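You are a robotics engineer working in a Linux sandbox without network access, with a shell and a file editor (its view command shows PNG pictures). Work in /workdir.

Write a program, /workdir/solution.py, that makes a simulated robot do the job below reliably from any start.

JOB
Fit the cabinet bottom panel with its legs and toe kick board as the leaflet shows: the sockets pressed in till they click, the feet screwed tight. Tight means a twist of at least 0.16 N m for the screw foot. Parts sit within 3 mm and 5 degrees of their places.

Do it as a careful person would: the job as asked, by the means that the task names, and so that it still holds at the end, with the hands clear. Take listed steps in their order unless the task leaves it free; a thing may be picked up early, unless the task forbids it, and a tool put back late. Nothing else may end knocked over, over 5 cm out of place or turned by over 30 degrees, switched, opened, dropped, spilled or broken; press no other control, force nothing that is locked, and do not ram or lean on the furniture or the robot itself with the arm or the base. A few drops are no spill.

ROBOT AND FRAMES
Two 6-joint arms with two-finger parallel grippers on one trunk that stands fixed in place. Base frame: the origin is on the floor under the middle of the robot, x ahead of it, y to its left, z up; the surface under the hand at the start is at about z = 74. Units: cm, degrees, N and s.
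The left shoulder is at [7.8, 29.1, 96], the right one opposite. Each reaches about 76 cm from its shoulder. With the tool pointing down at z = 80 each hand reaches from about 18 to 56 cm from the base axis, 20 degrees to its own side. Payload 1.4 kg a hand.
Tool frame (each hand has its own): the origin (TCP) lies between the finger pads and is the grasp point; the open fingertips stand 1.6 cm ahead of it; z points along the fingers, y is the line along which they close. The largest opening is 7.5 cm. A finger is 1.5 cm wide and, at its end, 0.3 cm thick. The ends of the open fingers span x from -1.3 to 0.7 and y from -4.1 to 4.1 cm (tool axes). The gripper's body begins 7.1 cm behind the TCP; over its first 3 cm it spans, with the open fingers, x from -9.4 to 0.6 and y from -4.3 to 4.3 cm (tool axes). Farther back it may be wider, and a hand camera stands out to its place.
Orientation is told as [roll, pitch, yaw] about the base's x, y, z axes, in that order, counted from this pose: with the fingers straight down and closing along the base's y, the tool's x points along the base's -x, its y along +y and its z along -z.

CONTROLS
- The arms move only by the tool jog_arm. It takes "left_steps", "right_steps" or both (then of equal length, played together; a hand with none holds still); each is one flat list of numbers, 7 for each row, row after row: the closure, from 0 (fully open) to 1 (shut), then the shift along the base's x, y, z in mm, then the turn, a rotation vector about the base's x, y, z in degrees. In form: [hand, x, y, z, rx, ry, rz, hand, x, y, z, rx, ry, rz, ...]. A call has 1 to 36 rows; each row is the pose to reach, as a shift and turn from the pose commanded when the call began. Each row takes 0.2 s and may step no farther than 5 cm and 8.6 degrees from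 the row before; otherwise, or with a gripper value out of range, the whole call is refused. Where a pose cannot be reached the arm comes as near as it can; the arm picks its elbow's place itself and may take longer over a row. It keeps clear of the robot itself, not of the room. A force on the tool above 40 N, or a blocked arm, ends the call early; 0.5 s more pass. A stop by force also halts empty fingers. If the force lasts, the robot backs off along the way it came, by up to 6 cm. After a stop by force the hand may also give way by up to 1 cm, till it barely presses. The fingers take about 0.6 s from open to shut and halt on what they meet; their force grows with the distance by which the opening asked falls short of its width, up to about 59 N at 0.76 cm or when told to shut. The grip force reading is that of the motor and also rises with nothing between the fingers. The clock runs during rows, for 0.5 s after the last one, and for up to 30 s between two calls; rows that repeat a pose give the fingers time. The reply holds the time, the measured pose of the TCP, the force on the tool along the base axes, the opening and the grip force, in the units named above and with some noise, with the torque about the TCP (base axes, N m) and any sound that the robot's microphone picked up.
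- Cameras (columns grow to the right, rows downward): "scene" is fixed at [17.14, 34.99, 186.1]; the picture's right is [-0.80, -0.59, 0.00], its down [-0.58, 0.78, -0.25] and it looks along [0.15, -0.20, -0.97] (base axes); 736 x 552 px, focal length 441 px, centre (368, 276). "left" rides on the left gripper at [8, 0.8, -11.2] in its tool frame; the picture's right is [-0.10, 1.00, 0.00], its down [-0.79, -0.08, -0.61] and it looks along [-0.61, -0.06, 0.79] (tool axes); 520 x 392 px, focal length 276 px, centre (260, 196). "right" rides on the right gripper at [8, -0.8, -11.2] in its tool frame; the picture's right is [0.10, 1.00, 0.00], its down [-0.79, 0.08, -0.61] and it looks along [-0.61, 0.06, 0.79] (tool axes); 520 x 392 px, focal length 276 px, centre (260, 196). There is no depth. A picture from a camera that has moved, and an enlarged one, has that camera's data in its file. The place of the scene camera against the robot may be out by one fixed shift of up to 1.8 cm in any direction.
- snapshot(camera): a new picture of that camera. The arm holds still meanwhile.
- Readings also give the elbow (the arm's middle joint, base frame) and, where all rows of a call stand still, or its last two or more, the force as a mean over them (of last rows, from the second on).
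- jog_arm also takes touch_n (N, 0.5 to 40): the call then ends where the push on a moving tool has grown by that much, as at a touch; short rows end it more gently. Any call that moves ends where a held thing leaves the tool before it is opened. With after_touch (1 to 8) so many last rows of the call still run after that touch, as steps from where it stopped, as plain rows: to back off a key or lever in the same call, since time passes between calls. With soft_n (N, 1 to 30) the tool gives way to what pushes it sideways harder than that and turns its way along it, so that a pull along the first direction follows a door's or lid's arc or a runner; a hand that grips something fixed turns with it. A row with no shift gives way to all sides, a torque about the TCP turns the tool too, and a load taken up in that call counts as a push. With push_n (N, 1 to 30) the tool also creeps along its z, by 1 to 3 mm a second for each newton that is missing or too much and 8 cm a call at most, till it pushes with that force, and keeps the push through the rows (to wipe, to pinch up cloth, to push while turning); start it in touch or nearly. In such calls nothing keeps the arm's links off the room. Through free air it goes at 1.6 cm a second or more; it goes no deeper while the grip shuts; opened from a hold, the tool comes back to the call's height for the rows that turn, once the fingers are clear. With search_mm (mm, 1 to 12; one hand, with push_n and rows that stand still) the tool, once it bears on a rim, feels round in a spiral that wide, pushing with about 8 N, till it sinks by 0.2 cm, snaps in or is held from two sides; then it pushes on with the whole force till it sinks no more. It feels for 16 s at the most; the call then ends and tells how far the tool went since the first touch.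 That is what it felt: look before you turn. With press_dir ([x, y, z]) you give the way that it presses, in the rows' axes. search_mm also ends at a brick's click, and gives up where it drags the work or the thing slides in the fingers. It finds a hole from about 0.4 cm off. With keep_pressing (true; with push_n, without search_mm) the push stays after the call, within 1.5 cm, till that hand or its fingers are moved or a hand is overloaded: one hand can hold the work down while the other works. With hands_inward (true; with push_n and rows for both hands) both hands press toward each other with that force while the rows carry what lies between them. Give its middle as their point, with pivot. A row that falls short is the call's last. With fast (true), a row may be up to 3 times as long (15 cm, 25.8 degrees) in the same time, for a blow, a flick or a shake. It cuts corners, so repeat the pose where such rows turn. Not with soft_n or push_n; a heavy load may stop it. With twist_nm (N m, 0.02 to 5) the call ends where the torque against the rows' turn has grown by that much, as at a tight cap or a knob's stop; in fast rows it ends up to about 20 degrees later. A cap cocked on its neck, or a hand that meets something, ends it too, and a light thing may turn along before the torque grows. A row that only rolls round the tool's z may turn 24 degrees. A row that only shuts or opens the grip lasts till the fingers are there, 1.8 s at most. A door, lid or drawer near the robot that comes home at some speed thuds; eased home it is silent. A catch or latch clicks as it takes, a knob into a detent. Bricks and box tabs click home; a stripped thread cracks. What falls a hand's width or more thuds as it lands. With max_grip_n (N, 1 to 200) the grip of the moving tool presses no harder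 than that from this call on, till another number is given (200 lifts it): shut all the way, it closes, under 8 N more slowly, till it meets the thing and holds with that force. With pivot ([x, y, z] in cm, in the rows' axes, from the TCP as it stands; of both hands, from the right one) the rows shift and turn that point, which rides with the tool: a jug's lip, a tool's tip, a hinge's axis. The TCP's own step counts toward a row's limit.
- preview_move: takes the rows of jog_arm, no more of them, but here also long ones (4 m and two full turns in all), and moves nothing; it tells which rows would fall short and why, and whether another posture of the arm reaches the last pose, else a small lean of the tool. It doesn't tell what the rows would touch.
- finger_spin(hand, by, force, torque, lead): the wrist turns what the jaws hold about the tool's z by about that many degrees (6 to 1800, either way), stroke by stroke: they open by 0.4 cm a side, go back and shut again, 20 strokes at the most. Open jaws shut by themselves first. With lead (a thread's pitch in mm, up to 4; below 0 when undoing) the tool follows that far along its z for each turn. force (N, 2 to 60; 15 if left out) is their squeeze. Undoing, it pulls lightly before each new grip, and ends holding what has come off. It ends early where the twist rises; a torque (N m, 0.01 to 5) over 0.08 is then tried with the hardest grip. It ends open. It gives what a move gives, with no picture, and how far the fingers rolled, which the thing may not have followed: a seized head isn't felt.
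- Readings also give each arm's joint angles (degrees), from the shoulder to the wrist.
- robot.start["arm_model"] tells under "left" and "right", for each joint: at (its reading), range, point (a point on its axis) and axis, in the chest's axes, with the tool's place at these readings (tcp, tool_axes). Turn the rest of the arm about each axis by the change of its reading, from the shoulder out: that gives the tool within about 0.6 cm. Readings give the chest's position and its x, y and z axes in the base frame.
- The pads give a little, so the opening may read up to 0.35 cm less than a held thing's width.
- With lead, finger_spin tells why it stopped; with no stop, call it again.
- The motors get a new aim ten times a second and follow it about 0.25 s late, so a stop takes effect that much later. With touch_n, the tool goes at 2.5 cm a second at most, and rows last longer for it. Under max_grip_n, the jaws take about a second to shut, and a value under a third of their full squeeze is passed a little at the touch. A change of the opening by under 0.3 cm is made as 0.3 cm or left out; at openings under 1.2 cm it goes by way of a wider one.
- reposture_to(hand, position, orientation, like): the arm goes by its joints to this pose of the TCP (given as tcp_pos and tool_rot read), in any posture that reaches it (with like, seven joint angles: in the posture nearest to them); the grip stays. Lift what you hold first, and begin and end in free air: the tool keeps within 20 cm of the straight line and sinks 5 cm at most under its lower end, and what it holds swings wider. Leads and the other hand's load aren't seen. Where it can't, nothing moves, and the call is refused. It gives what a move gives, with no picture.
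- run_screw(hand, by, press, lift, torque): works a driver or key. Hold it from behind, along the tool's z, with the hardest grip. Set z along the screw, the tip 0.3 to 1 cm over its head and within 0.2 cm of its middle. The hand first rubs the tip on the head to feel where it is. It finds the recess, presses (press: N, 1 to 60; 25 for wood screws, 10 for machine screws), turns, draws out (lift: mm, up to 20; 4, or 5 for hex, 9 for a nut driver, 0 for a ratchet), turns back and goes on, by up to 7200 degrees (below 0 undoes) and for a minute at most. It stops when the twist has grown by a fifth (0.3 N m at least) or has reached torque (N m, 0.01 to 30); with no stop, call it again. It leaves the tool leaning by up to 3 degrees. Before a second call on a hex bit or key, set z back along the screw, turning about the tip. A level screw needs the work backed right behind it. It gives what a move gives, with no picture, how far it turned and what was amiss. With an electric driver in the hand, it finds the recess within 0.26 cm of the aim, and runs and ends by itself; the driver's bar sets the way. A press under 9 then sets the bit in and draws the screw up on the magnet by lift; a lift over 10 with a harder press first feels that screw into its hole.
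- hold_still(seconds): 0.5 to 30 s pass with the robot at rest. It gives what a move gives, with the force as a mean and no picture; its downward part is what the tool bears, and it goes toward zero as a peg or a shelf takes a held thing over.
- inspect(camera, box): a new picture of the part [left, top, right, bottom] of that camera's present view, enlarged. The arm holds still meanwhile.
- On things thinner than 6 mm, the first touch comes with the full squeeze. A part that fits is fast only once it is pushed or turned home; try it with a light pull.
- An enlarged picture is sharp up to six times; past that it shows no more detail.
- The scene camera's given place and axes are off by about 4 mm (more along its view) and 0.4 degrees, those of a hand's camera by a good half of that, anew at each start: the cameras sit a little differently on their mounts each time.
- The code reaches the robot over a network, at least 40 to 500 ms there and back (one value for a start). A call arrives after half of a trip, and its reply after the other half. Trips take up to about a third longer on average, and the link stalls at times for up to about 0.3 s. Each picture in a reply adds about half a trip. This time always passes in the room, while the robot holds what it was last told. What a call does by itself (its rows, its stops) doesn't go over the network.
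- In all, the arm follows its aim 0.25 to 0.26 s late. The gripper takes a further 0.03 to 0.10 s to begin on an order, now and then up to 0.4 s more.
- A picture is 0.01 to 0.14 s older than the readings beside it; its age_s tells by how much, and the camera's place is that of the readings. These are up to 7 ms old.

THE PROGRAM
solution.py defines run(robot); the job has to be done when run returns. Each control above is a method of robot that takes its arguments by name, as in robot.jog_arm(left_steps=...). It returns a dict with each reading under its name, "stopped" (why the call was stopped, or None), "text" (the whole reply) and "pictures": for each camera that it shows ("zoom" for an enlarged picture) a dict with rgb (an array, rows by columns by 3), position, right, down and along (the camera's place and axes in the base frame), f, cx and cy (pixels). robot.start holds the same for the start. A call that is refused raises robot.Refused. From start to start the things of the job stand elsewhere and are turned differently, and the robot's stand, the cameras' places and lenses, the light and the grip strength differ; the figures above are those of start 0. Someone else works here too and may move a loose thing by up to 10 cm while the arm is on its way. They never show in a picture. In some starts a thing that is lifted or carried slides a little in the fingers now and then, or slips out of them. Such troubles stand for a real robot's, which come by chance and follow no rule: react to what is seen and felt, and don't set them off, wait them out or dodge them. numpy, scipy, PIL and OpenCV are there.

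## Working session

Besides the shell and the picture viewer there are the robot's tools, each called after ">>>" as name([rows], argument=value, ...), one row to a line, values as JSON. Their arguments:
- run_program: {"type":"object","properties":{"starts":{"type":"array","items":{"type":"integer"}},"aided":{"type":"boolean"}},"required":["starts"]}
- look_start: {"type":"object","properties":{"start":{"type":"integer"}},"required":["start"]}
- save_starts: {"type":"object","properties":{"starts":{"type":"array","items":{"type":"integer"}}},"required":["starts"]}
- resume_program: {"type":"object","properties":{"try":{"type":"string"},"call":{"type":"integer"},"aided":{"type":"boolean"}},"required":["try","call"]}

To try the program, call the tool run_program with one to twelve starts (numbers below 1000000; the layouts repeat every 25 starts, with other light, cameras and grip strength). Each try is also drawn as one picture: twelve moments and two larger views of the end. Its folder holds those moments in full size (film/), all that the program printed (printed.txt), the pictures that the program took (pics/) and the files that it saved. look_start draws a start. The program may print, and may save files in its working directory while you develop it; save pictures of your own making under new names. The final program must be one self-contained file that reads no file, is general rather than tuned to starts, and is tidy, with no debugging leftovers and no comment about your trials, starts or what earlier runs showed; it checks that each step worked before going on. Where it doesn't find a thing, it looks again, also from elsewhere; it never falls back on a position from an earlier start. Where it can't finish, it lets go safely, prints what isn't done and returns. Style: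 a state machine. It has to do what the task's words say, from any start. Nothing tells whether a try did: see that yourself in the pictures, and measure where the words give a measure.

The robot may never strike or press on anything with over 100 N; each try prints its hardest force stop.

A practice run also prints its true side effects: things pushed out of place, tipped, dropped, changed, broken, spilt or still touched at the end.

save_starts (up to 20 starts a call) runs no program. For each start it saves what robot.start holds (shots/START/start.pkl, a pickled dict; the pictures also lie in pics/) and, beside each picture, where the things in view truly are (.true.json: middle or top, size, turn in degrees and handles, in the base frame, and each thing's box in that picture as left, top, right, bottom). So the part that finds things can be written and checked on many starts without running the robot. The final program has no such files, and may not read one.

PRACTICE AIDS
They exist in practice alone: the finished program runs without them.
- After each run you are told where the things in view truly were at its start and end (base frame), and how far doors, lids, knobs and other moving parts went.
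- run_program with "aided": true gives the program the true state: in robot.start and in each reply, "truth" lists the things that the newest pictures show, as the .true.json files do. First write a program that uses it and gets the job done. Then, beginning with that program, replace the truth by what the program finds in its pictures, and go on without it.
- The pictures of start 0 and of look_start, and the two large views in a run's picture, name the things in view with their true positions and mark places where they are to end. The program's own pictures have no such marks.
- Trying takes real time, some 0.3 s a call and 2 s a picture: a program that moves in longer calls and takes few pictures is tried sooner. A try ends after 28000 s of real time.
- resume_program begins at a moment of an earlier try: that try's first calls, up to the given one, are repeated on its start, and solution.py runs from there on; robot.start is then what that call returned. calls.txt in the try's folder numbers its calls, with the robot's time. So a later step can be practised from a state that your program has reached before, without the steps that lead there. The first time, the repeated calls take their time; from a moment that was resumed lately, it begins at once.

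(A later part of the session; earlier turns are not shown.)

```bash
cd /workdir; cat src/00_head.py src/10_geometry.py src/20_shapes.py src/25_parts.py src/30_vision.py
```

```text
"""Fits the cabinet bottom panel with its sockets, legs, clips, feet and toe kick board.

Units: cm, degrees, N.  Poses are 4 x 4 matrices in the base frame.
"""
import itertools
from collections import namedtuple
from enum import Enum

import cv2
import numpy as np
from scipy.ndimage import map_coordinates
from scipy.optimize import least_squares
from scipy.spatial import ConvexHull
from scipy.spatial.transform import Rotation

TABLE_Z = 74.0
PANEL_Z = TABLE_Z + 1.8
UP = np.array([0.0, 0.0, 1.0])


# ---------------------------------------------------------------- geometry

def rot(vector):
    """Rotation matrices from rotation vectors."""
    vector = np.asarray(vector, float)
    return Rotation.from_rotvec(vector.reshape(-1, 3), degrees=True).as_matrix().reshape(vector.shape + (3,))


def rot_about(axis, angle):
    return rot(np.asarray(angle, float)[..., None] * np.eye(3)['xyz'.index(axis)])


def rotvec(matrix):
    return Rotation.from_matrix(matrix).as_rotvec(degrees=True)


def pose(place=(0, 0, 0), axes=np.eye(3)):
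    place, axes = np.asarray(place, float), np.asarray(axes, float)
    out = np.zeros(np.broadcast_shapes(place.shape[:-1], axes.shape[:-2]) + (4, 4))
    out[..., :3, :3], out[..., :3, 3], out[..., 3, 3] = axes, place, 1
    return out


def turn(axis, angle):
    return pose(axes=rot_about(axis, angle))


def inv(frame):
    return np.linalg.inv(frame)


def apply(frame, points):
    """Points of a frame (or of each of several frames) in the outer frame."""
    points = np.asarray(points, float)
    if frame.ndim == 2:
        return points @ frame[:3, :3].T + frame[:3, 3]
    return points @ frame[..., :3, :3].swapaxes(-1, -2) + frame[..., None, :3, 3]


def shifted(frame, shift):
    return pose(shift) @ frame


def nudged(frame, step):
    """A pose shifted by step[:3] and turned about its own origin by step[3:]."""
    return pose(frame[:3, 3] + step[:3], rot(step[3:]) @ frame[:3, :3])


def step_between(start, end):
    return np.r_[end[:3, 3] - start[:3, 3], rotvec(end[:3, :3] @ start[:3, :3].T)]


def unit(vector):
    return vector / (np.linalg.norm(vector, axis=-1, keepdims=True) + 1e-12)


def norm(vector):
    return np.linalg.norm(vector, axis=-1)


def yaw_of(frame):
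    return np.degrees(np.arctan2(frame[1, 0], frame[0, 0]))


def lean_of(frame):
    return np.degrees(np.arccos(np.clip(frame[2, 2], -1, 1)))


def wrapped(angle, period=360):
    return (angle + period / 2) % period - period / 2


def ramp(value, zero, one):
    return np.clip((value - zero) / (one - zero), 0, 1)


# ---------------------------------------------------------------- shapes

def circle(radius, x=0.0, y=0.0, sides=32):
    angle = (np.arange(sides) + 0.5) * 2 * np.pi / sides
    return np.c_[np.cos(angle), np.sin(angle)] * radius / np.cos(np.pi / sides) ** 0.5 + [x, y]


def rectangle(length, width, x=0.0, y=0.0, corner=0.0):
    signs = np.array([[1, 1], [-1, 1], [-1, -1], [1, -1]])
    middles = signs * [length / 2 - corner, width / 2 - corner] + [x, y]
    return np.repeat(middles, 5, 0) + circle(corner, sides=20) if corner else middles


class Solid:
    """A convex outline drawn out from z = low to high, maybe tapered or with holes."""

    def __init__(self, outline, low, high, top=None, holes=()):
        top = outline if top is None else top
        self.low = np.c_[outline, np.full(len(outline), low)]
        self.high = np.c_[top, np.full(len(top), high)]
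        self.corners = np.r_[self.low, self.high]
        self.sides = unit(np.cross(np.roll(self.low, -1, 0) - self.low, self.high - self.low))
        self.normals = np.r_[self.sides, [UP, -UP]]
        self.offsets = np.r_[(self.sides * self.low).sum(1), high, -low]
        self.holes = holes

    def edges(self):
        """Start, end and the normals of the two faces of every edge."""
        ups = np.tile(UP, (len(self.low), 1))
        yield self.low, np.roll(self.low, -1, 0), -ups, self.sides
        yield self.high, np.roll(self.high, -1, 0), ups, self.sides
        yield self.low, self.high, np.roll(self.sides, 1, 0), self.sides
        for hole in self.holes:
            ups = np.tile(UP, (len(hole.low), 1))
            for rim, face, own in ((hole.high, ups, self.high), (hole.low, -ups, self.low)):
                if abs(rim[0, 2] - own[0, 2]) < 1e-3:
                    yield rim, np.roll(rim, -1, 0), face, -hole.sides

    def span(self, eye, rays):
        """Where rays from the eye enter and leave the solid."""
        slope = rays @ self.normals.T
        at = (self.offsets - self.normals @ eye) / np.where(abs(slope) < 1e-9, 1e-9, slope)
        return np.where(slope < 0, at, 0).max(1), np.where(slope >= 0, at, 1e6).min(1)

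    def thickness(self, eye, rays, reach):
        """How much material the rays pass within their reach."""
        enter, leave = self.span(eye, rays)
        leave = np.minimum(leave, reach)
        total = np.maximum(leave - enter, 0)
        for hole in self.holes:
            start, end = hole.span(eye, rays)
            total -= np.maximum(np.minimum(end, leave) - np.maximum(start, enter), 0)
        return total


class Shape:
    """Solids of one colour, with sample points along their edges."""

    def __init__(self, colour, solids, spacing=0.25):
        self.colour, self.solids = colour, solids
        self.corners = np.concatenate([solid.corners for solid in solids])
        self.middle = (self.corners.min(0) + self.corners.max(0)) / 2
        self.size = np.ptp(self.corners, axis=0)
        start, end, first, second = map(np.concatenate, zip(*(e for solid in solids for e in solid.edges())))
        count = np.maximum(np.round(norm(end - start) / spacing), 1).astype(int)
        edge = np.repeat(np.arange(len(count)), count)
        share = np.concatenate([(np.arange(n) + 0.5) / n for n in count])
        self.points = start[edge] + share[:, None] * (end - start)[edge]
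        self.tangents = unit(end - start)[edge]
        self.first, self.second = first[edge], second[edge]
        self.creased = (self.first * self.second).sum(1) < 0.6

    def blocks(self, eye, points, reach):
        rays = unit(points - eye)
        return sum(solid.thickness(eye, rays, reach) for solid in self.solids) > 0.008

    def seen_from(self, eye):
        """Visible edge points, their outward directions, and which of them lie on the outline."""
        rays = unit(self.points - eye)
        first, second = (self.first * rays).sum(1) < 0, (self.second * rays).sum(1) < 0
        keep = np.flatnonzero((first != second) | (first & second & self.creased))
        keep = keep[~self.blocks(eye, self.points[keep], norm(self.points[keep] - eye) - 0.03)]
        points = self.points[keep]
        outward = unit(np.cross(self.tangents[keep], rays[keep]))
        outward *= np.sign((outward * (self.first + self.second)[keep]).sum(1))[:, None]
        return points, outward, ~self.blocks(eye, points + 0.1 * outward, 1e6)

    def resting(self, axes, place):
        """The pose with these axes, its middle over place and its lowest point at place's height."""
        frame = pose(axes=axes)
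        corners = apply(frame, self.corners)
        return shifted(frame, np.asarray(place) - np.r_[apply(frame, self.middle)[:2], corners[:, 2].min()])


FRONT_X, REAR_X, LEG_Y, PEG_X, EYE_X, PIN_Y = -4.8, 7.0, 10.5, 1.8, 3.5, 2.1
STATIONS = [(x, y) for x in (REAR_X, FRONT_X) for y in (LEG_Y, -LEG_Y)]

PANEL = Shape('white', [Solid(rectangle(22, 30), -0.01, 0, holes=[
    Solid(outline, -0.01, 0) for outline in [np.array([[-9.42, 0], [-6.85, -1.8], [-6.85, 1.8]])]
    + [circle(0.54, x, y + peg, 12) for x, y in STATIONS for peg in (-PEG_X, PEG_X)]])], 0.6)
SOCKET = Shape('black', [Solid(rectangle(5.6, 4.4, corner=0.8), 1.0, 1.8),
                         Solid(circle(1.95), 1.8, 3.6, holes=[Solid(rectangle(1.9, 1.9), 1.9, 3.6)])]
               + [Solid(circle(0.5, x, sides=16), 0.1, 1.0) for x in (-PEG_X, PEG_X)])
LEG = Shape('black', [Solid(rectangle(1.5, 1.5), 0, 0.15, rectangle(1.78, 1.78)), Solid(rectangle(1.78, 1.78), 0.15, 1.6),
                      Solid(circle(1.5), 1.6, 7.6, holes=[Solid(circle(0.92, sides=24), 5.0, 7.6)])])
CLIP = Shape('orange', [Solid(circle(2.0), 0, 1.6, holes=[Solid(circle(1.55), 0, 1.6)]),
                        Solid(circle(0.9, EYE_X, sides=24), 0, 1.6, holes=[Solid(circle(0.45, EYE_X, sides=16), 0, 1.6)]),
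                        Solid(rectangle(0.8, 0.8, 2.3), 0, 1.6)])
FOOT = Shape('grey', [Solid(circle(0.87, sides=16), 0, 1.85), Solid(circle(2.3), 1.85, 3.17),
                      Solid(circle(2.3), 3.17, 3.3, circle(2.16))])
BOARD = Shape('brown', [Solid(rectangle(30, 1.2), 0, 9.6)], 0.35)


def fingertips(width):
    """The ends of both fingers in the tool frame."""
    return Shape('black', [Solid(rectangle(3.7, 0.95, -1.25, side * (width / 2 + 0.475)), -2.0, 1.5,
                                 rectangle(1.1, 0.3, 0.05, side * (width / 2 + 0.15))) for side in (1, -1)])


def gripper_body(width):
    """The roots of the fingers and the rails in the tool frame."""
    roots = [Solid(rectangle(10, 2.5, -4.4, side * (width / 2 + 1.25)), -5.1, -2.0,
                   rectangle(3.8, 1.0, -1.3, side * (width / 2 + 0.5))) for side in (1, -1)]
    return Shape('black', roots + [Solid(rectangle(10, width + 5, -4.4), -6.8, -5.1),
                                   Solid(rectangle(10, 8.8, -4.4), -11, -6.3)], 5)


SOCKET_HOLDER = Shape('pink', [Solid(rectangle(15, 16.5), 0, 1.8, holes=[
    Solid(circle(0.55, x, y + peg, 12), 0.8, 1.8) for x in (-4, 4) for y in (-4.25, 4.25) for peg in (-PEG_X, PEG_X)])], 0.6)
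LEG_HOLDER = Shape('pink', [Solid(rectangle(29, 15), 0, 1.8, holes=[
    Solid(outline, 0.2, 1.8) for y in (-4, 4) for outline in (
        circle(0.95, -11.7, y, 16), circle(0.95, -3.9, y, 16), rectangle(1.9, 1.9, 3.6, y), rectangle(1.9, 1.9, 10.6, y))])], 0.6)
LUMP = Shape('wood', [Solid(circle(7.5, sides=12), 0, 2.4)], 5)
RACK = Shape('wood', [Solid(rectangle(14, 6), 0, 2.4)], 5)
BRACKETS = Shape('black', [Solid(rectangle(1.5, 2.2, x, 1.7), 4.3, 5.4) for x in (-LEG_Y, LEG_Y)])
PINS = Shape('white', [Solid(circle(0.4, x, PIN_Y, 12), 2.8, 4.3) for x in (-LEG_Y, LEG_Y)])
BOARD_ROOM = Shape('brown', [Solid(rectangle(31, 2.4), 0, 10.2)] + [Solid(rectangle(2.7, 2.8, x, 2), 2.2, 6) for x in (-LEG_Y, LEG_Y)], 5)
SLAB = Shape('white', [Solid(rectangle(22.2, 30, -0.1), -1.8, 0)], 5)
LEAFLET = Shape('white', [Solid(rectangle(0.3, 42), 0, 29.7)], 1)
STAND = Shape('black', [Solid(rectangle(24.4, 86, 4), 80, 89.5), Solid(circle(4, -2, sides=8), 89.5, 190)]
              + [Solid(circle(5.5, 6, y, 8), 89.5, 100) for y in (-30, 30)], 20)
UNSEEN = Shape('white', [Solid(rectangle(200, 200, 70), -2, 9), Solid(rectangle(100, 200, 71), 0, 26)], 50)

# A way to hold a part: the width between the pads, the point of the pads that lies on its axis, how high that is
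# at the least, how low the fingertips may reach, what it costs, the headings that fit (None: any), where along
# the part's x, how much wider the fingers open for it, and where along the part's y.
Hold = namedtuple('Hold', 'width pad height floor cost headings along play across', defaults=(None, 0, 1.8, 0))
DEEP_PAD, MID_PAD, TIP_PAD, VERY_TIPS, PAST_TIPS = (-1.0, -1.0), (-0.5, 0.1), (-0.15, 0.9), (0, 1.35), (0, 1.95)
# A kind of thing: how many there are, the turn after which it looks the same, the leans at which it can rest,
# what shows of it in a holder and how deep it sinks there, how high over its seat it arrives, its weight,
# its holds, those that are only for tight spots, how far to each side of its seat it is worked, and the force
# that snaps it home.
Kind = namedtuple('Kind', 'name shape count period leans sunk depth rise weight holds spare_holds sweep snap',
                  defaults=([('x', 0)], None, 0, 0, 0, [], [], 0, 0))
SOCKETS = Kind('socket', SOCKET, 4, 180, [('x', 0), ('x', 30), ('x', 98), ('y', 115), ('x', 180)],
               Shape('black', SOCKET.solids[:2]), 1.0, 2.2, 0.35,
               [Hold(3.9, TIP_PAD, 2.6, 2.0, 0), Hold(4.4, TIP_PAD, 1.4, -9, 1.5, (0, 180))],
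               [Hold(3.9, TIP_PAD, 3.0, 2.0, 1), Hold(3.9, VERY_TIPS, 3.1, 2.0, 5)], snap=23)
LEGS = Kind('leg', LEG, 4, 0, [('x', 0), ('x', 90), ('x', 180)], Shape('black', LEG.solids[2:]), 1.6, 2.8, 0.45,
            [Hold(3.0, MID_PAD, 4.4, 0, 0), Hold(3.0, MID_PAD, 6.0, 0, 0.4),
             Hold(3.0, TIP_PAD, 4.2, 0, 0.6), Hold(3.0, TIP_PAD, 6.2, 0, 0.9)],
            [Hold(3.0, TIP_PAD, 2.5, 0, 2), Hold(3.0, TIP_PAD, 6.9, 0, 2), Hold(3.0, PAST_TIPS, 4.5, 0, 2)])
CLIPS = Kind('clip', CLIP, 2, 360, [('x', 0), ('x', 90)], None, 0, 7.2, 0.1, [Hold(4.0, TIP_PAD, 0.8, 0.2, 0)],
             [Hold(1.8, TIP_PAD, 0.8, 0.2, 4, along=EYE_X)])
FEET = Kind('foot', FOOT, 4, 0, [('x', 0), ('x', 52), ('x', 90), ('x', 180)], Shape('grey', FOOT.solids[1:]), 1.6, 2.8, 0.3,
            [Hold(4.7, MID_PAD, 2.55, -9, 0), Hold(4.7, TIP_PAD, 2.55, 1.8, 0.2)],
            [Hold(4.7, TIP_PAD, 2.9, -9, 1), Hold(4.7, VERY_TIPS, 2.9, -9, 5)])
BOARDS = Kind('board', BOARD, 1, 180, rise=3.0, weight=2.6, sweep=4.0,
              holds=[Hold(1.2, DEEP_PAD, 8.4, 0, abs(along) / 2, (0, 180), along) for along in (0, -2.5, 2.5)],
              spare_holds=[Hold(1.2, DEEP_PAD, 8.4, 0, 4, (0, 180), along) for along in (-6, 6)])
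# A fallen board is taken by a bracket if it lies on its back, and by its raised edge if it lies on its brackets.
FALLEN_HOLDS = ([Hold(1.6, TIP_PAD, 4.85, -9, 4, (90, -90), along, 2.6, 1.9) for along in (-LEG_Y, LEG_Y)]
                + [Hold(1.2, DEEP_PAD, 8.6, 0, 4 + abs(along) / 3, (0, 180), along, 3.6) for along in (-7, 0, 7)])
HOLDERS = [Kind('leg holder', LEG_HOLDER, 1, 180), Kind('socket holder', SOCKET_HOLDER, 1, 180)]
ASSEMBLY = Shape('black', [Solid(circle(2.4, x, y, 12), 0, 10.4) for x, y in STATIONS], 5)


# ---------------------------------------------------------------- pictures

Fit = namedtuple('Fit', 'frame information support cover score')


class View:
    """One picture, the pose of its camera, and the colour that white has in it."""

    def __init__(self, picture, white=None, correction=np.eye(4)):
        axes = np.array([picture['right'], picture['down'], picture['along']], float).T
        self.frame = correction @ pose(picture['position'], Rotation.from_matrix(axes).as_matrix())
        self.focal, self.centre = picture['f'], np.array([picture['cx'], picture['cy']], float)
        self.rgb = np.asarray(picture['rgb'], np.float32)
        self.white = white
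        self.hidden = np.zeros(self.rgb.shape[:2], np.uint8)
        self._colours = {}

    @property
    def eye(self):
        return self.frame[:3, 3]

    def project(self, points):
        local = (np.asarray(points, float) - self.eye) @ self.frame[:3, :3]
        return self.centre + self.focal * local[..., :2] / np.maximum(local[..., 2:], 0.5)

    def lift(self, pixels, height):
        """Where the rays through these pixels pass a height."""
        flat = (np.asarray(pixels, float) - self.centre) / self.focal
        rays = flat @ self.frame[:3, :2].T + self.frame[:3, 2]
        return self.eye + rays * (height - self.eye[2]) / np.minimum(rays[..., 2:], -1e-3)

    def pixels_per_cm(self, point):
        return self.focal / max((point - self.eye) @ self.frame[:3, 2], 1.0)

    def shows(self, points, border=0):
        pixels = self.project(points)
        return ((pixels > border) & (pixels < np.array(self.hidden.shape[::-1]) - border)).all(-1)

    def box(self, point, span):
        """The part of the picture about span (cm) high round a point."""
        size = np.array(self.hidden.shape[::-1])
        half = size / 2 * np.clip(span * self.pixels_per_cm(point) / size[1], 1 / 6, 1)
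        middle = np.clip(self.project(point), half, size - half)
        return [int(round(edge)) for edge in np.r_[middle - half, middle + half]]

    def colour(self, name):
        """For each pixel, how much it looks like the named material."""
        if name not in self._colours:
            smooth = (cv2.GaussianBlur(self.rgb, (0, 0), 0.8) + 3) / (self.white + 3)
            red, green, blue = np.log(smooth).transpose(2, 0, 1)
            self._colours[name] = COLOURS[name](smooth.mean(-1), red - green, blue - green).astype(np.float32)
        return self._colours[name]

    def polygon(self, points, origin=(0, 0)):
        return cv2.convexHull(np.clip((self.project(points) - origin - 0.5) * 16, -1e6, 1e6).astype(np.int32))

    def paint(self, mask, shape, frame, origin=(0, 0)):
        """Marks what the shape covers in a mask whose corner lies at origin."""
        for solid in shape.solids:
            layer = cv2.fillConvexPoly(np.zeros_like(mask), self.polygon(apply(frame, solid.corners), origin), 1, shift=4)
            for hole in solid.holes:
                if hole.low[0, 2] <= solid.low[0, 2]:
                    near, far = (cv2.fillConvexPoly(np.zeros_like(mask), self.polygon(apply(frame, rim), origin), 1, shift=4)
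                                 for rim in (hole.high, hole.low))
                    layer[near & far > 0] = 0
            mask |= layer
        return mask

    def mask(self, things, grow=2):
        """The pixels that the robot or one of these (shape, pose) pairs hides."""
        mask = np.zeros_like(self.hidden)
        for shape, frame in things:
            if self.shows(apply(frame, shape.corners), -100).any():
                self.paint(mask, shape, frame)
        return cv2.dilate(mask, np.ones((2 * grow + 1,) * 2, np.uint8)) | self.hidden


COLOURS = {
    'white': lambda light, red, blue: ramp(light, 0.42, 0.6) * ramp(blue, -0.22, -0.12) * ramp(red, 0.2, 0.12),
    'black': lambda light, red, blue: ramp(light, 0.42, 0.3) * ramp(red - blue - 0.5 * ramp(light, 0.3, 0.08), 0.42, 0.22),
    'orange': lambda light, red, blue: ramp(red - blue + 0.8 * light, 1.08, 1.4) * ramp(red, 0.22, 0.32),
    'grey': lambda light, red, blue: ramp(red - blue, 0.3, 0.1) * ramp(light, 0.12, 0.22) * ramp(light, 0.85, 0.72),
    'brown': lambda light, red, blue: ramp(red + 0.6 * blue, 0.04, 0.1) * ramp(light, 0.58, 0.47) * ramp(red, 0.13, 0.2) * ramp(blue, -0.8, -0.6),
    'wood': lambda light, red, blue: ramp(blue, -0.13, -0.21) * ramp(light, 0.25, 0.35),
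    'pink': lambda light, red, blue: ramp(red + 0.6 * blue, 0.025, 0.06) * ramp(light, 0.42, 0.52) * ramp(red, 0.4, 0.3),
}


def sample(image, pixels):
    return map_coordinates(image, [pixels[..., 1] - 0.5, pixels[..., 0] - 0.5], order=1, mode='nearest')


def template(view, shape, frame):
    """The pixels that a shape covers, those in a band round it, and the corner of both."""
    band = max(2, round(0.25 * view.pixels_per_cm(apply(frame, shape.middle))))
    pixels = np.clip(view.project(apply(frame, shape.corners)), -400, 1100)
    origin = np.floor(pixels.min(0)).astype(int) - band - 1
    size = np.ceil(pixels.max(0)).astype(int) + band + 1 - origin
    inside = view.paint(np.zeros(size[::-1], np.uint8), shape, frame, origin)
    around = cv2.dilate(inside, cv2.getStructuringElement(cv2.MORPH_ELLIPSE, (2 * band + 1,) * 2)) - inside
    return inside.astype(np.float32), around.astype(np.float32), origin


def match(view, shape, frame, reach, hidden):
    """Slides a shape's outline over the picture, up to reach (cm) each way: best score and shift in pixels."""
    inside, around, origin = template(view, shape, frame)
    reach = int(reach * view.pixels_per_cm(apply(frame, shape.middle)))
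    size = tuple(int(n) + 2 * reach for n in inside.shape[::-1])
    cut = np.float32([[1, 0, reach - origin[0]], [0, 1, reach - origin[1]]])
    free = cv2.warpAffine((1 - hidden).astype(np.float32), cut, size, flags=cv2.INTER_NEAREST)
    colour = cv2.warpAffine(view.colour(shape.colour), cut, size, flags=cv2.INTER_NEAREST) * free
    inner, outer = (cv2.matchTemplate(colour, kernel, cv2.TM_CCORR)
                    / (0.9 * cv2.matchTemplate(free, kernel, cv2.TM_CCORR) + 0.1 * kernel.sum() + 1e-6)
                    for kernel in (inside, around))
    _, best, _, at = cv2.minMaxLoc(inner - 0.8 * outer)
    return best, np.array(at) - reach


def slid(view, shape, frame, shift):
    """The pose, moved at its height so that its picture moves by shift."""
    middle = apply(frame, shape.middle)
    return shifted(frame, view.lift(view.project(middle) + shift, middle[2]) - middle)


def find_edges(view, shape, frame, reach, hidden):
    """Pairs the shape's visible edge points with the steps in the picture near them."""
    points, outward, outline = shape.seen_from(apply(inv(frame), view.eye))
    pixels = view.project(apply(frame, points))
    normals = unit(view.project(apply(frame, points + 0.01 * outward)) - pixels)
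    usable = view.shows(apply(frame, points), 3) & (sample(hidden, pixels) == 0)
    cover = usable[outline].mean() if outline.any() else 0.0
    points, outline, pixels, normals = points[usable], outline[usable], pixels[usable], normals[usable]
    steps = np.arange(-reach - 2, reach + 2.1, 0.5)
    line = pixels[:, None] + steps[:, None] * normals[:, None]
    along = 0.7 * normals[:, None, ::-1] * [1, -1]
    profile = np.stack([sample(view.rgb[..., c], line + along) + sample(view.rgb[..., c], line - along)
                        for c in range(3)], -1) / 2
    slope = norm(profile[:, 5:-3] - profile[:, 3:-5]) / view.white.mean()
    own = sample(view.colour(shape.colour), line)
    before, after = own[:, :-8], own[:, 8:]
    fitting = np.where(outline[:, None], np.clip(before - after, 0, 1) + 0.24 * before, before * after)
    peak = (slope >= np.roll(slope, 1, 1)) & (slope >= np.roll(slope, -1, 1))
    peak[:, [0, -1]] = False
    merit = np.sqrt(slope) * fitting * peak * np.exp(-0.5 * (steps[4:-4] / reach) ** 2) * (sample(hidden, line[:, 4:-4]) == 0)
    row, best = np.arange(len(points)), np.clip(merit.argmax(1), 1, merit.shape[1] - 2)
    left, mid, right = (slope[row, best + k] for k in (-1, 0, 1))
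    offset = steps[4:-4][best] + 0.5 * np.clip(0.5 * (left - right) / (left - 2 * mid + right - 1e-9), -1, 1)
    weight = ramp(mid, 0.015, 0.15) * ramp(fitting[row, best], 0.05, 0.4) * (merit[row, best] > 0)
    return points, pixels + offset[:, None] * normals, normals, weight, outline, cover


def fit(view, shape, frame, spread, hidden=None, reach=0.5, axes=np.eye(3), expected=None):
    """Moves a pose till the shape's edges lie on those of the picture.

    spread: how far the pose may lie from the expected one, along and about the given axes.
    """
    hidden = view.hidden if hidden is None else hidden
    centred = pose(shape.middle)
    expected = (frame if expected is None else expected) @ centred
    both = np.kron(np.eye(2), axes)
    prior = both @ np.diag(1 / np.square(spread)) @ both.T
    scale = view.pixels_per_cm(apply(frame, shape.middle))
    reaches = np.round(np.geomspace(max(reach * scale, 3), 2, 5 if reach * scale > 5 else 3))
    for pixels in reaches:
        points, found, normals, strength, outline, cover = find_edges(view, shape, frame, pixels, hidden)
        if strength.sum() < 6:
            return Fit(frame, np.zeros((6, 6)), 0.0, cover, 0.0)
        tolerance = 0.22 * pixels
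        for _ in range(4):
            world, middle = apply(frame, points), frame @ centred
            at = view.project(world)
            miss = ((found - at) * normals).sum(1)
            local = np.c_[normals * view.focal, -(normals * (at - view.centre)).sum(1)]
            pull = local @ view.frame[:3, :3].T / ((world - view.eye) @ view.frame[:3, 2])[:, None]
            slopes = np.c_[pull, np.radians(np.cross(world - middle[:3, 3], pull))]
            weight = strength / (1 + (miss / tolerance) ** 2) / tolerance ** 2 * min(1, 60 / strength.sum())
            information = slopes.T @ (slopes * weight[:, None])
            step = np.linalg.solve(information + prior, slopes.T @ (weight * miss) - prior @ step_between(expected, middle))
            frame = nudged(middle, step) @ inv(centred)
    good = (abs(miss) < max(0.8, 0.06 * scale)) & (strength > 0.3)
    support = good[outline].mean() if outline.any() else 0.0
    return Fit(frame, information, support, cover, match(view, shape, frame, 0, hidden)[0])
```

```bash
cd /workdir; cat src/40_arm.py
```

```text
# ---------------------------------------------------------------- the arms

FINGERS_DOWN = np.diag([-1.0, 1.0, -1.0])
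JOINT_LOW = np.array([-148, -88, 25, -88, 2, -118.0])
JOINT_HIGH = np.array([173, 118, 175, 88, 178, 118.0])
JOINT_POINTS = np.array([[0, 0, 0], [2, 0, 0], [2, 0, 26.4], [26.5, 0, 32.4], [26.5, 0, 25], [26.5, 0, 25]])
STIFFNESS = np.radians([80, 80, 80, 10, 10, 10])        # N m per degree
DEAD_BAND = 0.28                                        # degrees that friction holds a joint off its aim
LOAD_SHARE = 0.42                                       # of the links' give, what a push at the hand brings out
FULL_OPENING = 7.5
OUT_OF_REACH = 'out of reach'
# What the readings miss: joint offsets, give of the links (degrees per N m), place of the base, camera mount.
ERROR_MEAN = np.r_[np.zeros(6), 0.07, 0.07, 0.07, 0.55, 0.7, 0.6, np.zeros(12)]
ERROR_SPREAD = np.r_[[2.0] * 6, 0.01, 0.1, 0.1, 0.3, 0.3, 0.01, [1.5] * 3, 0.2, 0.2, 0.6, [0.04] * 3, [0.25] * 3]


class Setback(Exception):
    """A step did not go as planned."""


def tool_axes(heading, tilt=0):
    """Fingers down, then swung out by tilt toward the heading."""
    return rot_about('z', heading) @ rot_about('y', -np.asarray(tilt)) @ FINGERS_DOWN


def shoulder(side):
    return np.array([6.0, 30.0 * side, 96.0])


def joints_for(side, tools):
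    """The six joint angles that bring the tool to each pose; out of reach the elbow is straight."""
    wrist = (tools @ [-4.4, 0, -16.63, 1])[..., :3] - shoulder(side)
    ahead, fingers = unit(wrist * [1, 1, 0]), tools[..., :3, 2]
    across = np.cross(UP, ahead)
    pitch = np.arctan2((fingers * ahead).sum(-1), fingers[..., 2]) % (2 * np.pi)
    out, up = (wrist * ahead).sum(-1) - 2 - 7.4 * np.sin(pitch), wrist[..., 2] - 7.4 * np.cos(pitch)
    upper, fore, reach = 26.4, np.hypot(24.5, 6), np.hypot(out, up)
    raised = np.arccos(np.clip((upper ** 2 + reach ** 2 - fore ** 2) / (2 * upper * reach), -1, 1))
    bent = np.arccos(np.clip((upper ** 2 + fore ** 2 - reach ** 2) / (2 * upper * fore), -1, 1))
    lift, elbow = np.pi / 2 - np.arctan2(up, out) - raised, np.pi - bent + np.arctan2(6, 24.5)
    hinge = np.cross(np.sin(pitch)[..., None] * ahead + np.cos(pitch)[..., None] * UP, across)
    back = -tools[..., :3, 0]
    roll = np.arctan2(-(np.cross(hinge, back) * fingers).sum(-1), (hinge * back).sum(-1))
    swing = np.arcsin(np.clip((fingers * across).sum(-1), -1, 1))
    return np.degrees(np.stack([-side * np.arctan2(wrist[..., 1], wrist[..., 0]), lift, elbow,
                                pitch - lift - elbow, np.pi / 2 + side * swing, side * roll], -1))


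def unstretched(joints, least):
    """Draws the hand in till the elbow has this bend at least; near a straight elbow the force readings run wild."""
    return joints + np.maximum(least - joints[..., 2:3], 0) * np.array([0, -0.49, 1, -0.51, 0, 0])


def joint_margin(joints):
    return np.minimum(joints - JOINT_LOW, JOINT_HIGH - joints).min(-1)


def linkage(side, joints):
    """The tool's pose, and a point and the direction of each joint's axis."""
    axes = np.array([[0, 0, -side], [0, 1, 0], [0, 1, 0], [0, 1, 0], [side, 0, 0], [0, 0, side]], float)
    frame, points, directions = pose(shoulder(side)), [], []
    for point, axis, turned in zip(JOINT_POINTS, axes, rot(axes * (joints - [0, 0, 90, 90, 90, 0])[:, None])):
        points.append(apply(frame, point))
        directions.append(frame[:3, :3] @ axis)
        frame = frame @ pose(point - turned @ point, turned)
    return frame @ pose([22.1, 0, 8.37], FINGERS_DOWN), np.array(points), np.array(directions)


def jacobian(side, joints, point):
    """Joint torques (N m) for each unit of force (N) at a point and of torque."""
    _, points, directions = linkage(side, joints)
    return np.c_[np.cross(directions, point - points) / 100, directions]


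def weight_torques(side, joints):
    tool, points, directions = linkage(side, joints)
    links = [((points[1] + points[2]) / 2, 1.2, 1), ((points[2] + points[3]) / 2, 0.9, 2),
             (points[4], 0.4, 3), (apply(tool, [-4, 0, -10]), 0.7, 5)]
    return sum((np.cross(middle - points, -0.0981 * mass * UP) * directions).sum(1) * (np.arange(6) <= last)
               for middle, mass, last in links)


def true_tool(side, joints, errors, load=0.0):
    """Where the tool really is at these joint readings, while the joints bear down with load (N m)."""
    bent = joints + errors[:6] + errors[6:12] * (weight_torques(side, joints) - LOAD_SHARE * load)
    return nudged(np.eye(4), errors[12:18]) @ linkage(side, bent)[0]


class Arm:
    """One arm with its gripper and camera: knows its true pose and moves it."""

    def __init__(self, robot, name):
        self.robot, self.name, self.side = robot, name, 1 if name == 'left' else -1
        self.errors, self.mount, self.white = ERROR_MEAN.copy(), np.eye(4), None
        self.closure, self.parked, self.aim_known, self.clicked = 0.0, False, False, False
        self.weight, self.balance = 0.0, np.zeros(3)
        self.take(robot.start)
        self.aim = self.ordered = self.joints

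    def take(self, reply):
        axes = Rotation.from_euler('xyz', reply[self.name + '_tool_rot'], degrees=True).as_matrix() @ FINGERS_DOWN
        self.reading = pose(reply[self.name + '_tcp_pos'], axes)
        self.joints = joints_for(self.side, self.reading)
        self.width, self.twist = reply[self.name + '_grip_width'], reply[self.name + '_wrist_torque'][2]
        self.clicked |= any(sound in str(reply.get('heard')) for sound in ('snap', 'click'))
        self.stopped = reply.get('stopped')
        if self.stopped:
            self.aim, self.ordered, self.aim_known = self.joints, self.joints, False

    @property
    def load(self):
        """The torques with which the joints press on something, beyond their friction."""
        lag = self.aim - self.joints
        return STIFFNESS * (lag - np.clip(lag, -DEAD_BAND, DEAD_BAND))

    @property
    def tool(self):
        return true_tool(self.side, self.joints, self.errors, self.load)

    @property
    def lagging(self):
        lag = step_between(self.reading, linkage(self.side, self.aim)[0])
        return norm(lag[:3]) > 1.3 or norm(lag[3:]) > 3

    def pressing(self):
        """The force with which the tool presses down."""
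        slopes = jacobian(self.side, self.joints, self.reading[:3, 3])
        return -np.linalg.lstsq(slopes[:, :3], self.load, rcond=None)[0][2]

    def joints_near(self, tools):
        """The joint readings for tool poses, but for the give of the links."""
        return joints_for(self.side, inv(nudged(np.eye(4), self.errors[12:18])) @ tools) - self.errors[:6]

    def joints_at(self, tool):
        """The joint readings at which the tool really has this pose, as far as their ranges allow."""
        joints = self.joints_near(tool)
        joints = unstretched(joints - self.errors[6:12] * weight_torques(self.side, joints), JOINT_LOW[2] + 1)
        return np.clip(joints, JOINT_LOW + 1, JOINT_HIGH - 1)

    def lead(self, joints, force, point):
        """By how much the aims must run ahead of these joint readings to press with a force at a point."""
        torques = jacobian(self.side, joints + self.errors[:6], point)[:, :3] @ force
        return torques * (1 / STIFFNESS + LOAD_SHARE * self.errors[6:12])

    def aim_for(self, tool, force, point):
        """The joint aims at which the tool has this pose while it presses with a force at a point."""
        joints = self.joints_at(tool)
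        return joints + self.lead(joints, force, point)

    def order_for(self, aim):
        """The joint angles to ask for, so that the weight in the hand, at its point of balance, brings the arm down to this aim."""
        return aim + self.weight * jacobian(self.side, aim, apply(linkage(self.side, aim)[0], self.balance))[:, 2] / STIFFNESS

    def strides(self, path):
        """For each step along a path of joint angles: the tool's shift, its swing, and the turn of lift or elbow."""
        poses = [linkage(self.side, joints)[0] for joints in path]
        steps = np.array([step_between(a, b) for a, b in zip(poses, poses[1:])])
        return np.c_[norm(steps[:, :3]), norm(steps[:, 3:]), abs(np.diff(path, axis=0))[:, 1:3].max(1)]

    def play(self, aims, joint_step=90.0, **options):
        """Runs through joint aims, a row or more each; returns why it was stopped, if it was."""
        self.parked = False
        widest, done = 25 if options.get('fast') else 8.5, 0
        orders = [self.ordered, *map(self.order_for, aims)]
        counts = (self.strides(orders) / [0.54 * widest, 0.96 * widest, joint_step]).max(1).astype(int) + 1
        aims, orders = (np.concatenate([path[:1]] + [np.linspace(a, b, n + 1)[1:] for a, b, n in zip(path, path[1:], counts)])
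                        for path in ([self.aim, *aims], orders))
        poses = [linkage(self.side, order)[0] for order in orders]
        while done < len(poses) - 1:
            rows = [np.zeros(6)]
            for tool in poses[done + 1:done + 37]:
                row = step_between(poses[done], tool)
                if len(rows) > 1 and (norm(row[3:]) > 170 or norm(row[3:] - rows[-1][3:]) > widest):
                    break
                rows.append(row)
            steps = [float(x) for row in rows[1:] for x in (self.closure, *10 * row[:3], *row[3:])]
            reply = self.robot.jog_arm(**{self.name + '_steps': steps}, **options)
            done += len(rows) - 1
            self.aim, self.ordered = aims[done], orders[done]
            self.take(reply)
            if OUT_OF_REACH in reply['text'] and not self.stopped:
                debug('  SHORT', [line for line in reply['text'].split('\n') if OUT_OF_REACH in line], self.aim, self.joints)
                self.reposture(self.joints)
                self.stopped = OUT_OF_REACH
            if self.stopped:
                break
        return self.stopped

    def paced(self, path, shift, swing):
        """Rows of at most this shift and swing along a path of joint aims from the present one, eased at both ends."""
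        path = np.array([self.aim, *path])
        fine = np.concatenate([np.linspace(a, b, int(abs(b - a).max() / 4) + 2)[1:] for a, b in zip(path, path[1:])])
        fine = np.r_[path[:1], fine]
        length = np.r_[0, np.cumsum((self.strides(fine) / [shift, swing, 1.7 * shift]).max(1) + 1e-6)]
        for count in itertools.count(1):
            row = np.arange(count)
            strides = np.minimum(1, np.minimum(1.8 * (row + 1), 0.3 * (count - row) ** 2) / shift)
            if strides.sum() >= length[-1]:
                marks = np.cumsum(strides) / strides.sum() * length[-1]
                return list(np.stack([np.interp(marks, length, column) for column in fine.T], -1))

    def follow(self, path, shift=4.0, swing=7.5):
        """Moves through free air along joint readings, the last of them landed with friction allowed for."""
        before = path[max(len(path) - 3, 0)] if len(path) > 1 else self.joints
        last = path[-1] + np.clip(path[-1] - before, -0.6 * DEAD_BAND, 0.6 * DEAD_BAND)
        stopped = self.play(self.paced([*path[:-1], last], shift, swing), **({'fast': True} if swing > 8 else {}))
        if stopped == OUT_OF_REACH:
            rest = path[norm(np.array(path) - self.joints).argmin() + 2:] or [last]
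            self.reposture(rest[0])
            if len(rest) > 1:
                self.follow(rest[1:], shift, swing)
        elif stopped:
            raise Setback(f'the {self.name} arm was stopped: {stopped}')

    def line(self, *tools):
        """Moves the tool along straight lines."""
        path = []
        for start, end in zip([self.tool, *tools], tools):
            step = step_between(start, end)
            count = int(max(norm(step[:3]) / 2, norm(step[3:]) / 10)) + 1
            path += [self.joints_at(nudged(start, step * (k + 1) / count)) for k in range(count)]
        self.follow(path, 2.0)

    def reposture(self, joints):
        """Goes straight to these joint readings, which also makes the aim known again."""
        order = self.order_for(joints)
        tool = linkage(self.side, order)[0]
        angles = Rotation.from_matrix(tool[:3, :3] @ FINGERS_DOWN).as_euler('xyz', degrees=True)
        reply = self.robot.reposture_to(hand=self.name, position=tool[:3, 3].tolist(), orientation=angles.tolist(),
                                        like=np.insert(joints, 2, 0).tolist())
        self.aim, self.ordered, self.aim_known = joints, order, True
        self.take(reply)

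    def settle(self):
        """After a stop the robot's aim is only roughly known; this sets it anew."""
        if not self.aim_known:
            self.reposture(self.aim)

    @property
    def parking(self):
        return pose([8, 55 * self.side, 100], tool_axes(85 * self.side, 8))

    def open_to(self, width):
        """Sets the opening for the next move."""
        self.closure = float(np.clip(1 - width / FULL_OPENING, 0, 1))

    def work_fingers(self, width):
        self.open_to(width)
        self.play([self.aim] * 2)

    def view_of(self, picture):
        """A picture of the hand's camera with its true pose, and the gripper marked as hiding things."""
        tool = self.tool
        view = View(picture, self.white, tool @ nudged(np.eye(4), self.errors[18:]) @ self.mount @ inv(self.reading))
        grow = int(0.2 * view.pixels_per_cm(tool[:3, 3]))
        view.hidden = (view.mask([(fingertips(self.width), tool)], grow // 2 + 1)
                       | view.mask([(gripper_body(self.width), tool)], grow * 2))
        return view

    def mark_in(self, view):
        """Marks what this arm hides in the view of another camera."""
        joints = apply(nudged(np.eye(4), self.errors[12:18]), linkage(self.side, self.joints + self.errors[:6])[1])
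        links = np.linspace(joints[1:4], joints[2:5], 10).reshape(-1, 3)
        hand, radii = hand_points(self.width)
        for point, radius in zip(np.r_[links, apply(self.tool, hand)], np.r_[np.full(len(links), 6.5), radii + 1.2]):
            cv2.circle(view.hidden, view.project(point).astype(int).tolist(), int(radius * view.pixels_per_cm(point)), 1, -1)

    def look(self):
        return self.view_of(self.robot.snapshot(camera=self.name)['pictures'][self.name])

    def zoom(self, view, point, span):
        """An enlarged picture about span (cm) high round a point of the present view."""
        return self.view_of(self.robot.inspect(camera=self.name, box=view.box(point, span))['pictures']['zoom'])
```

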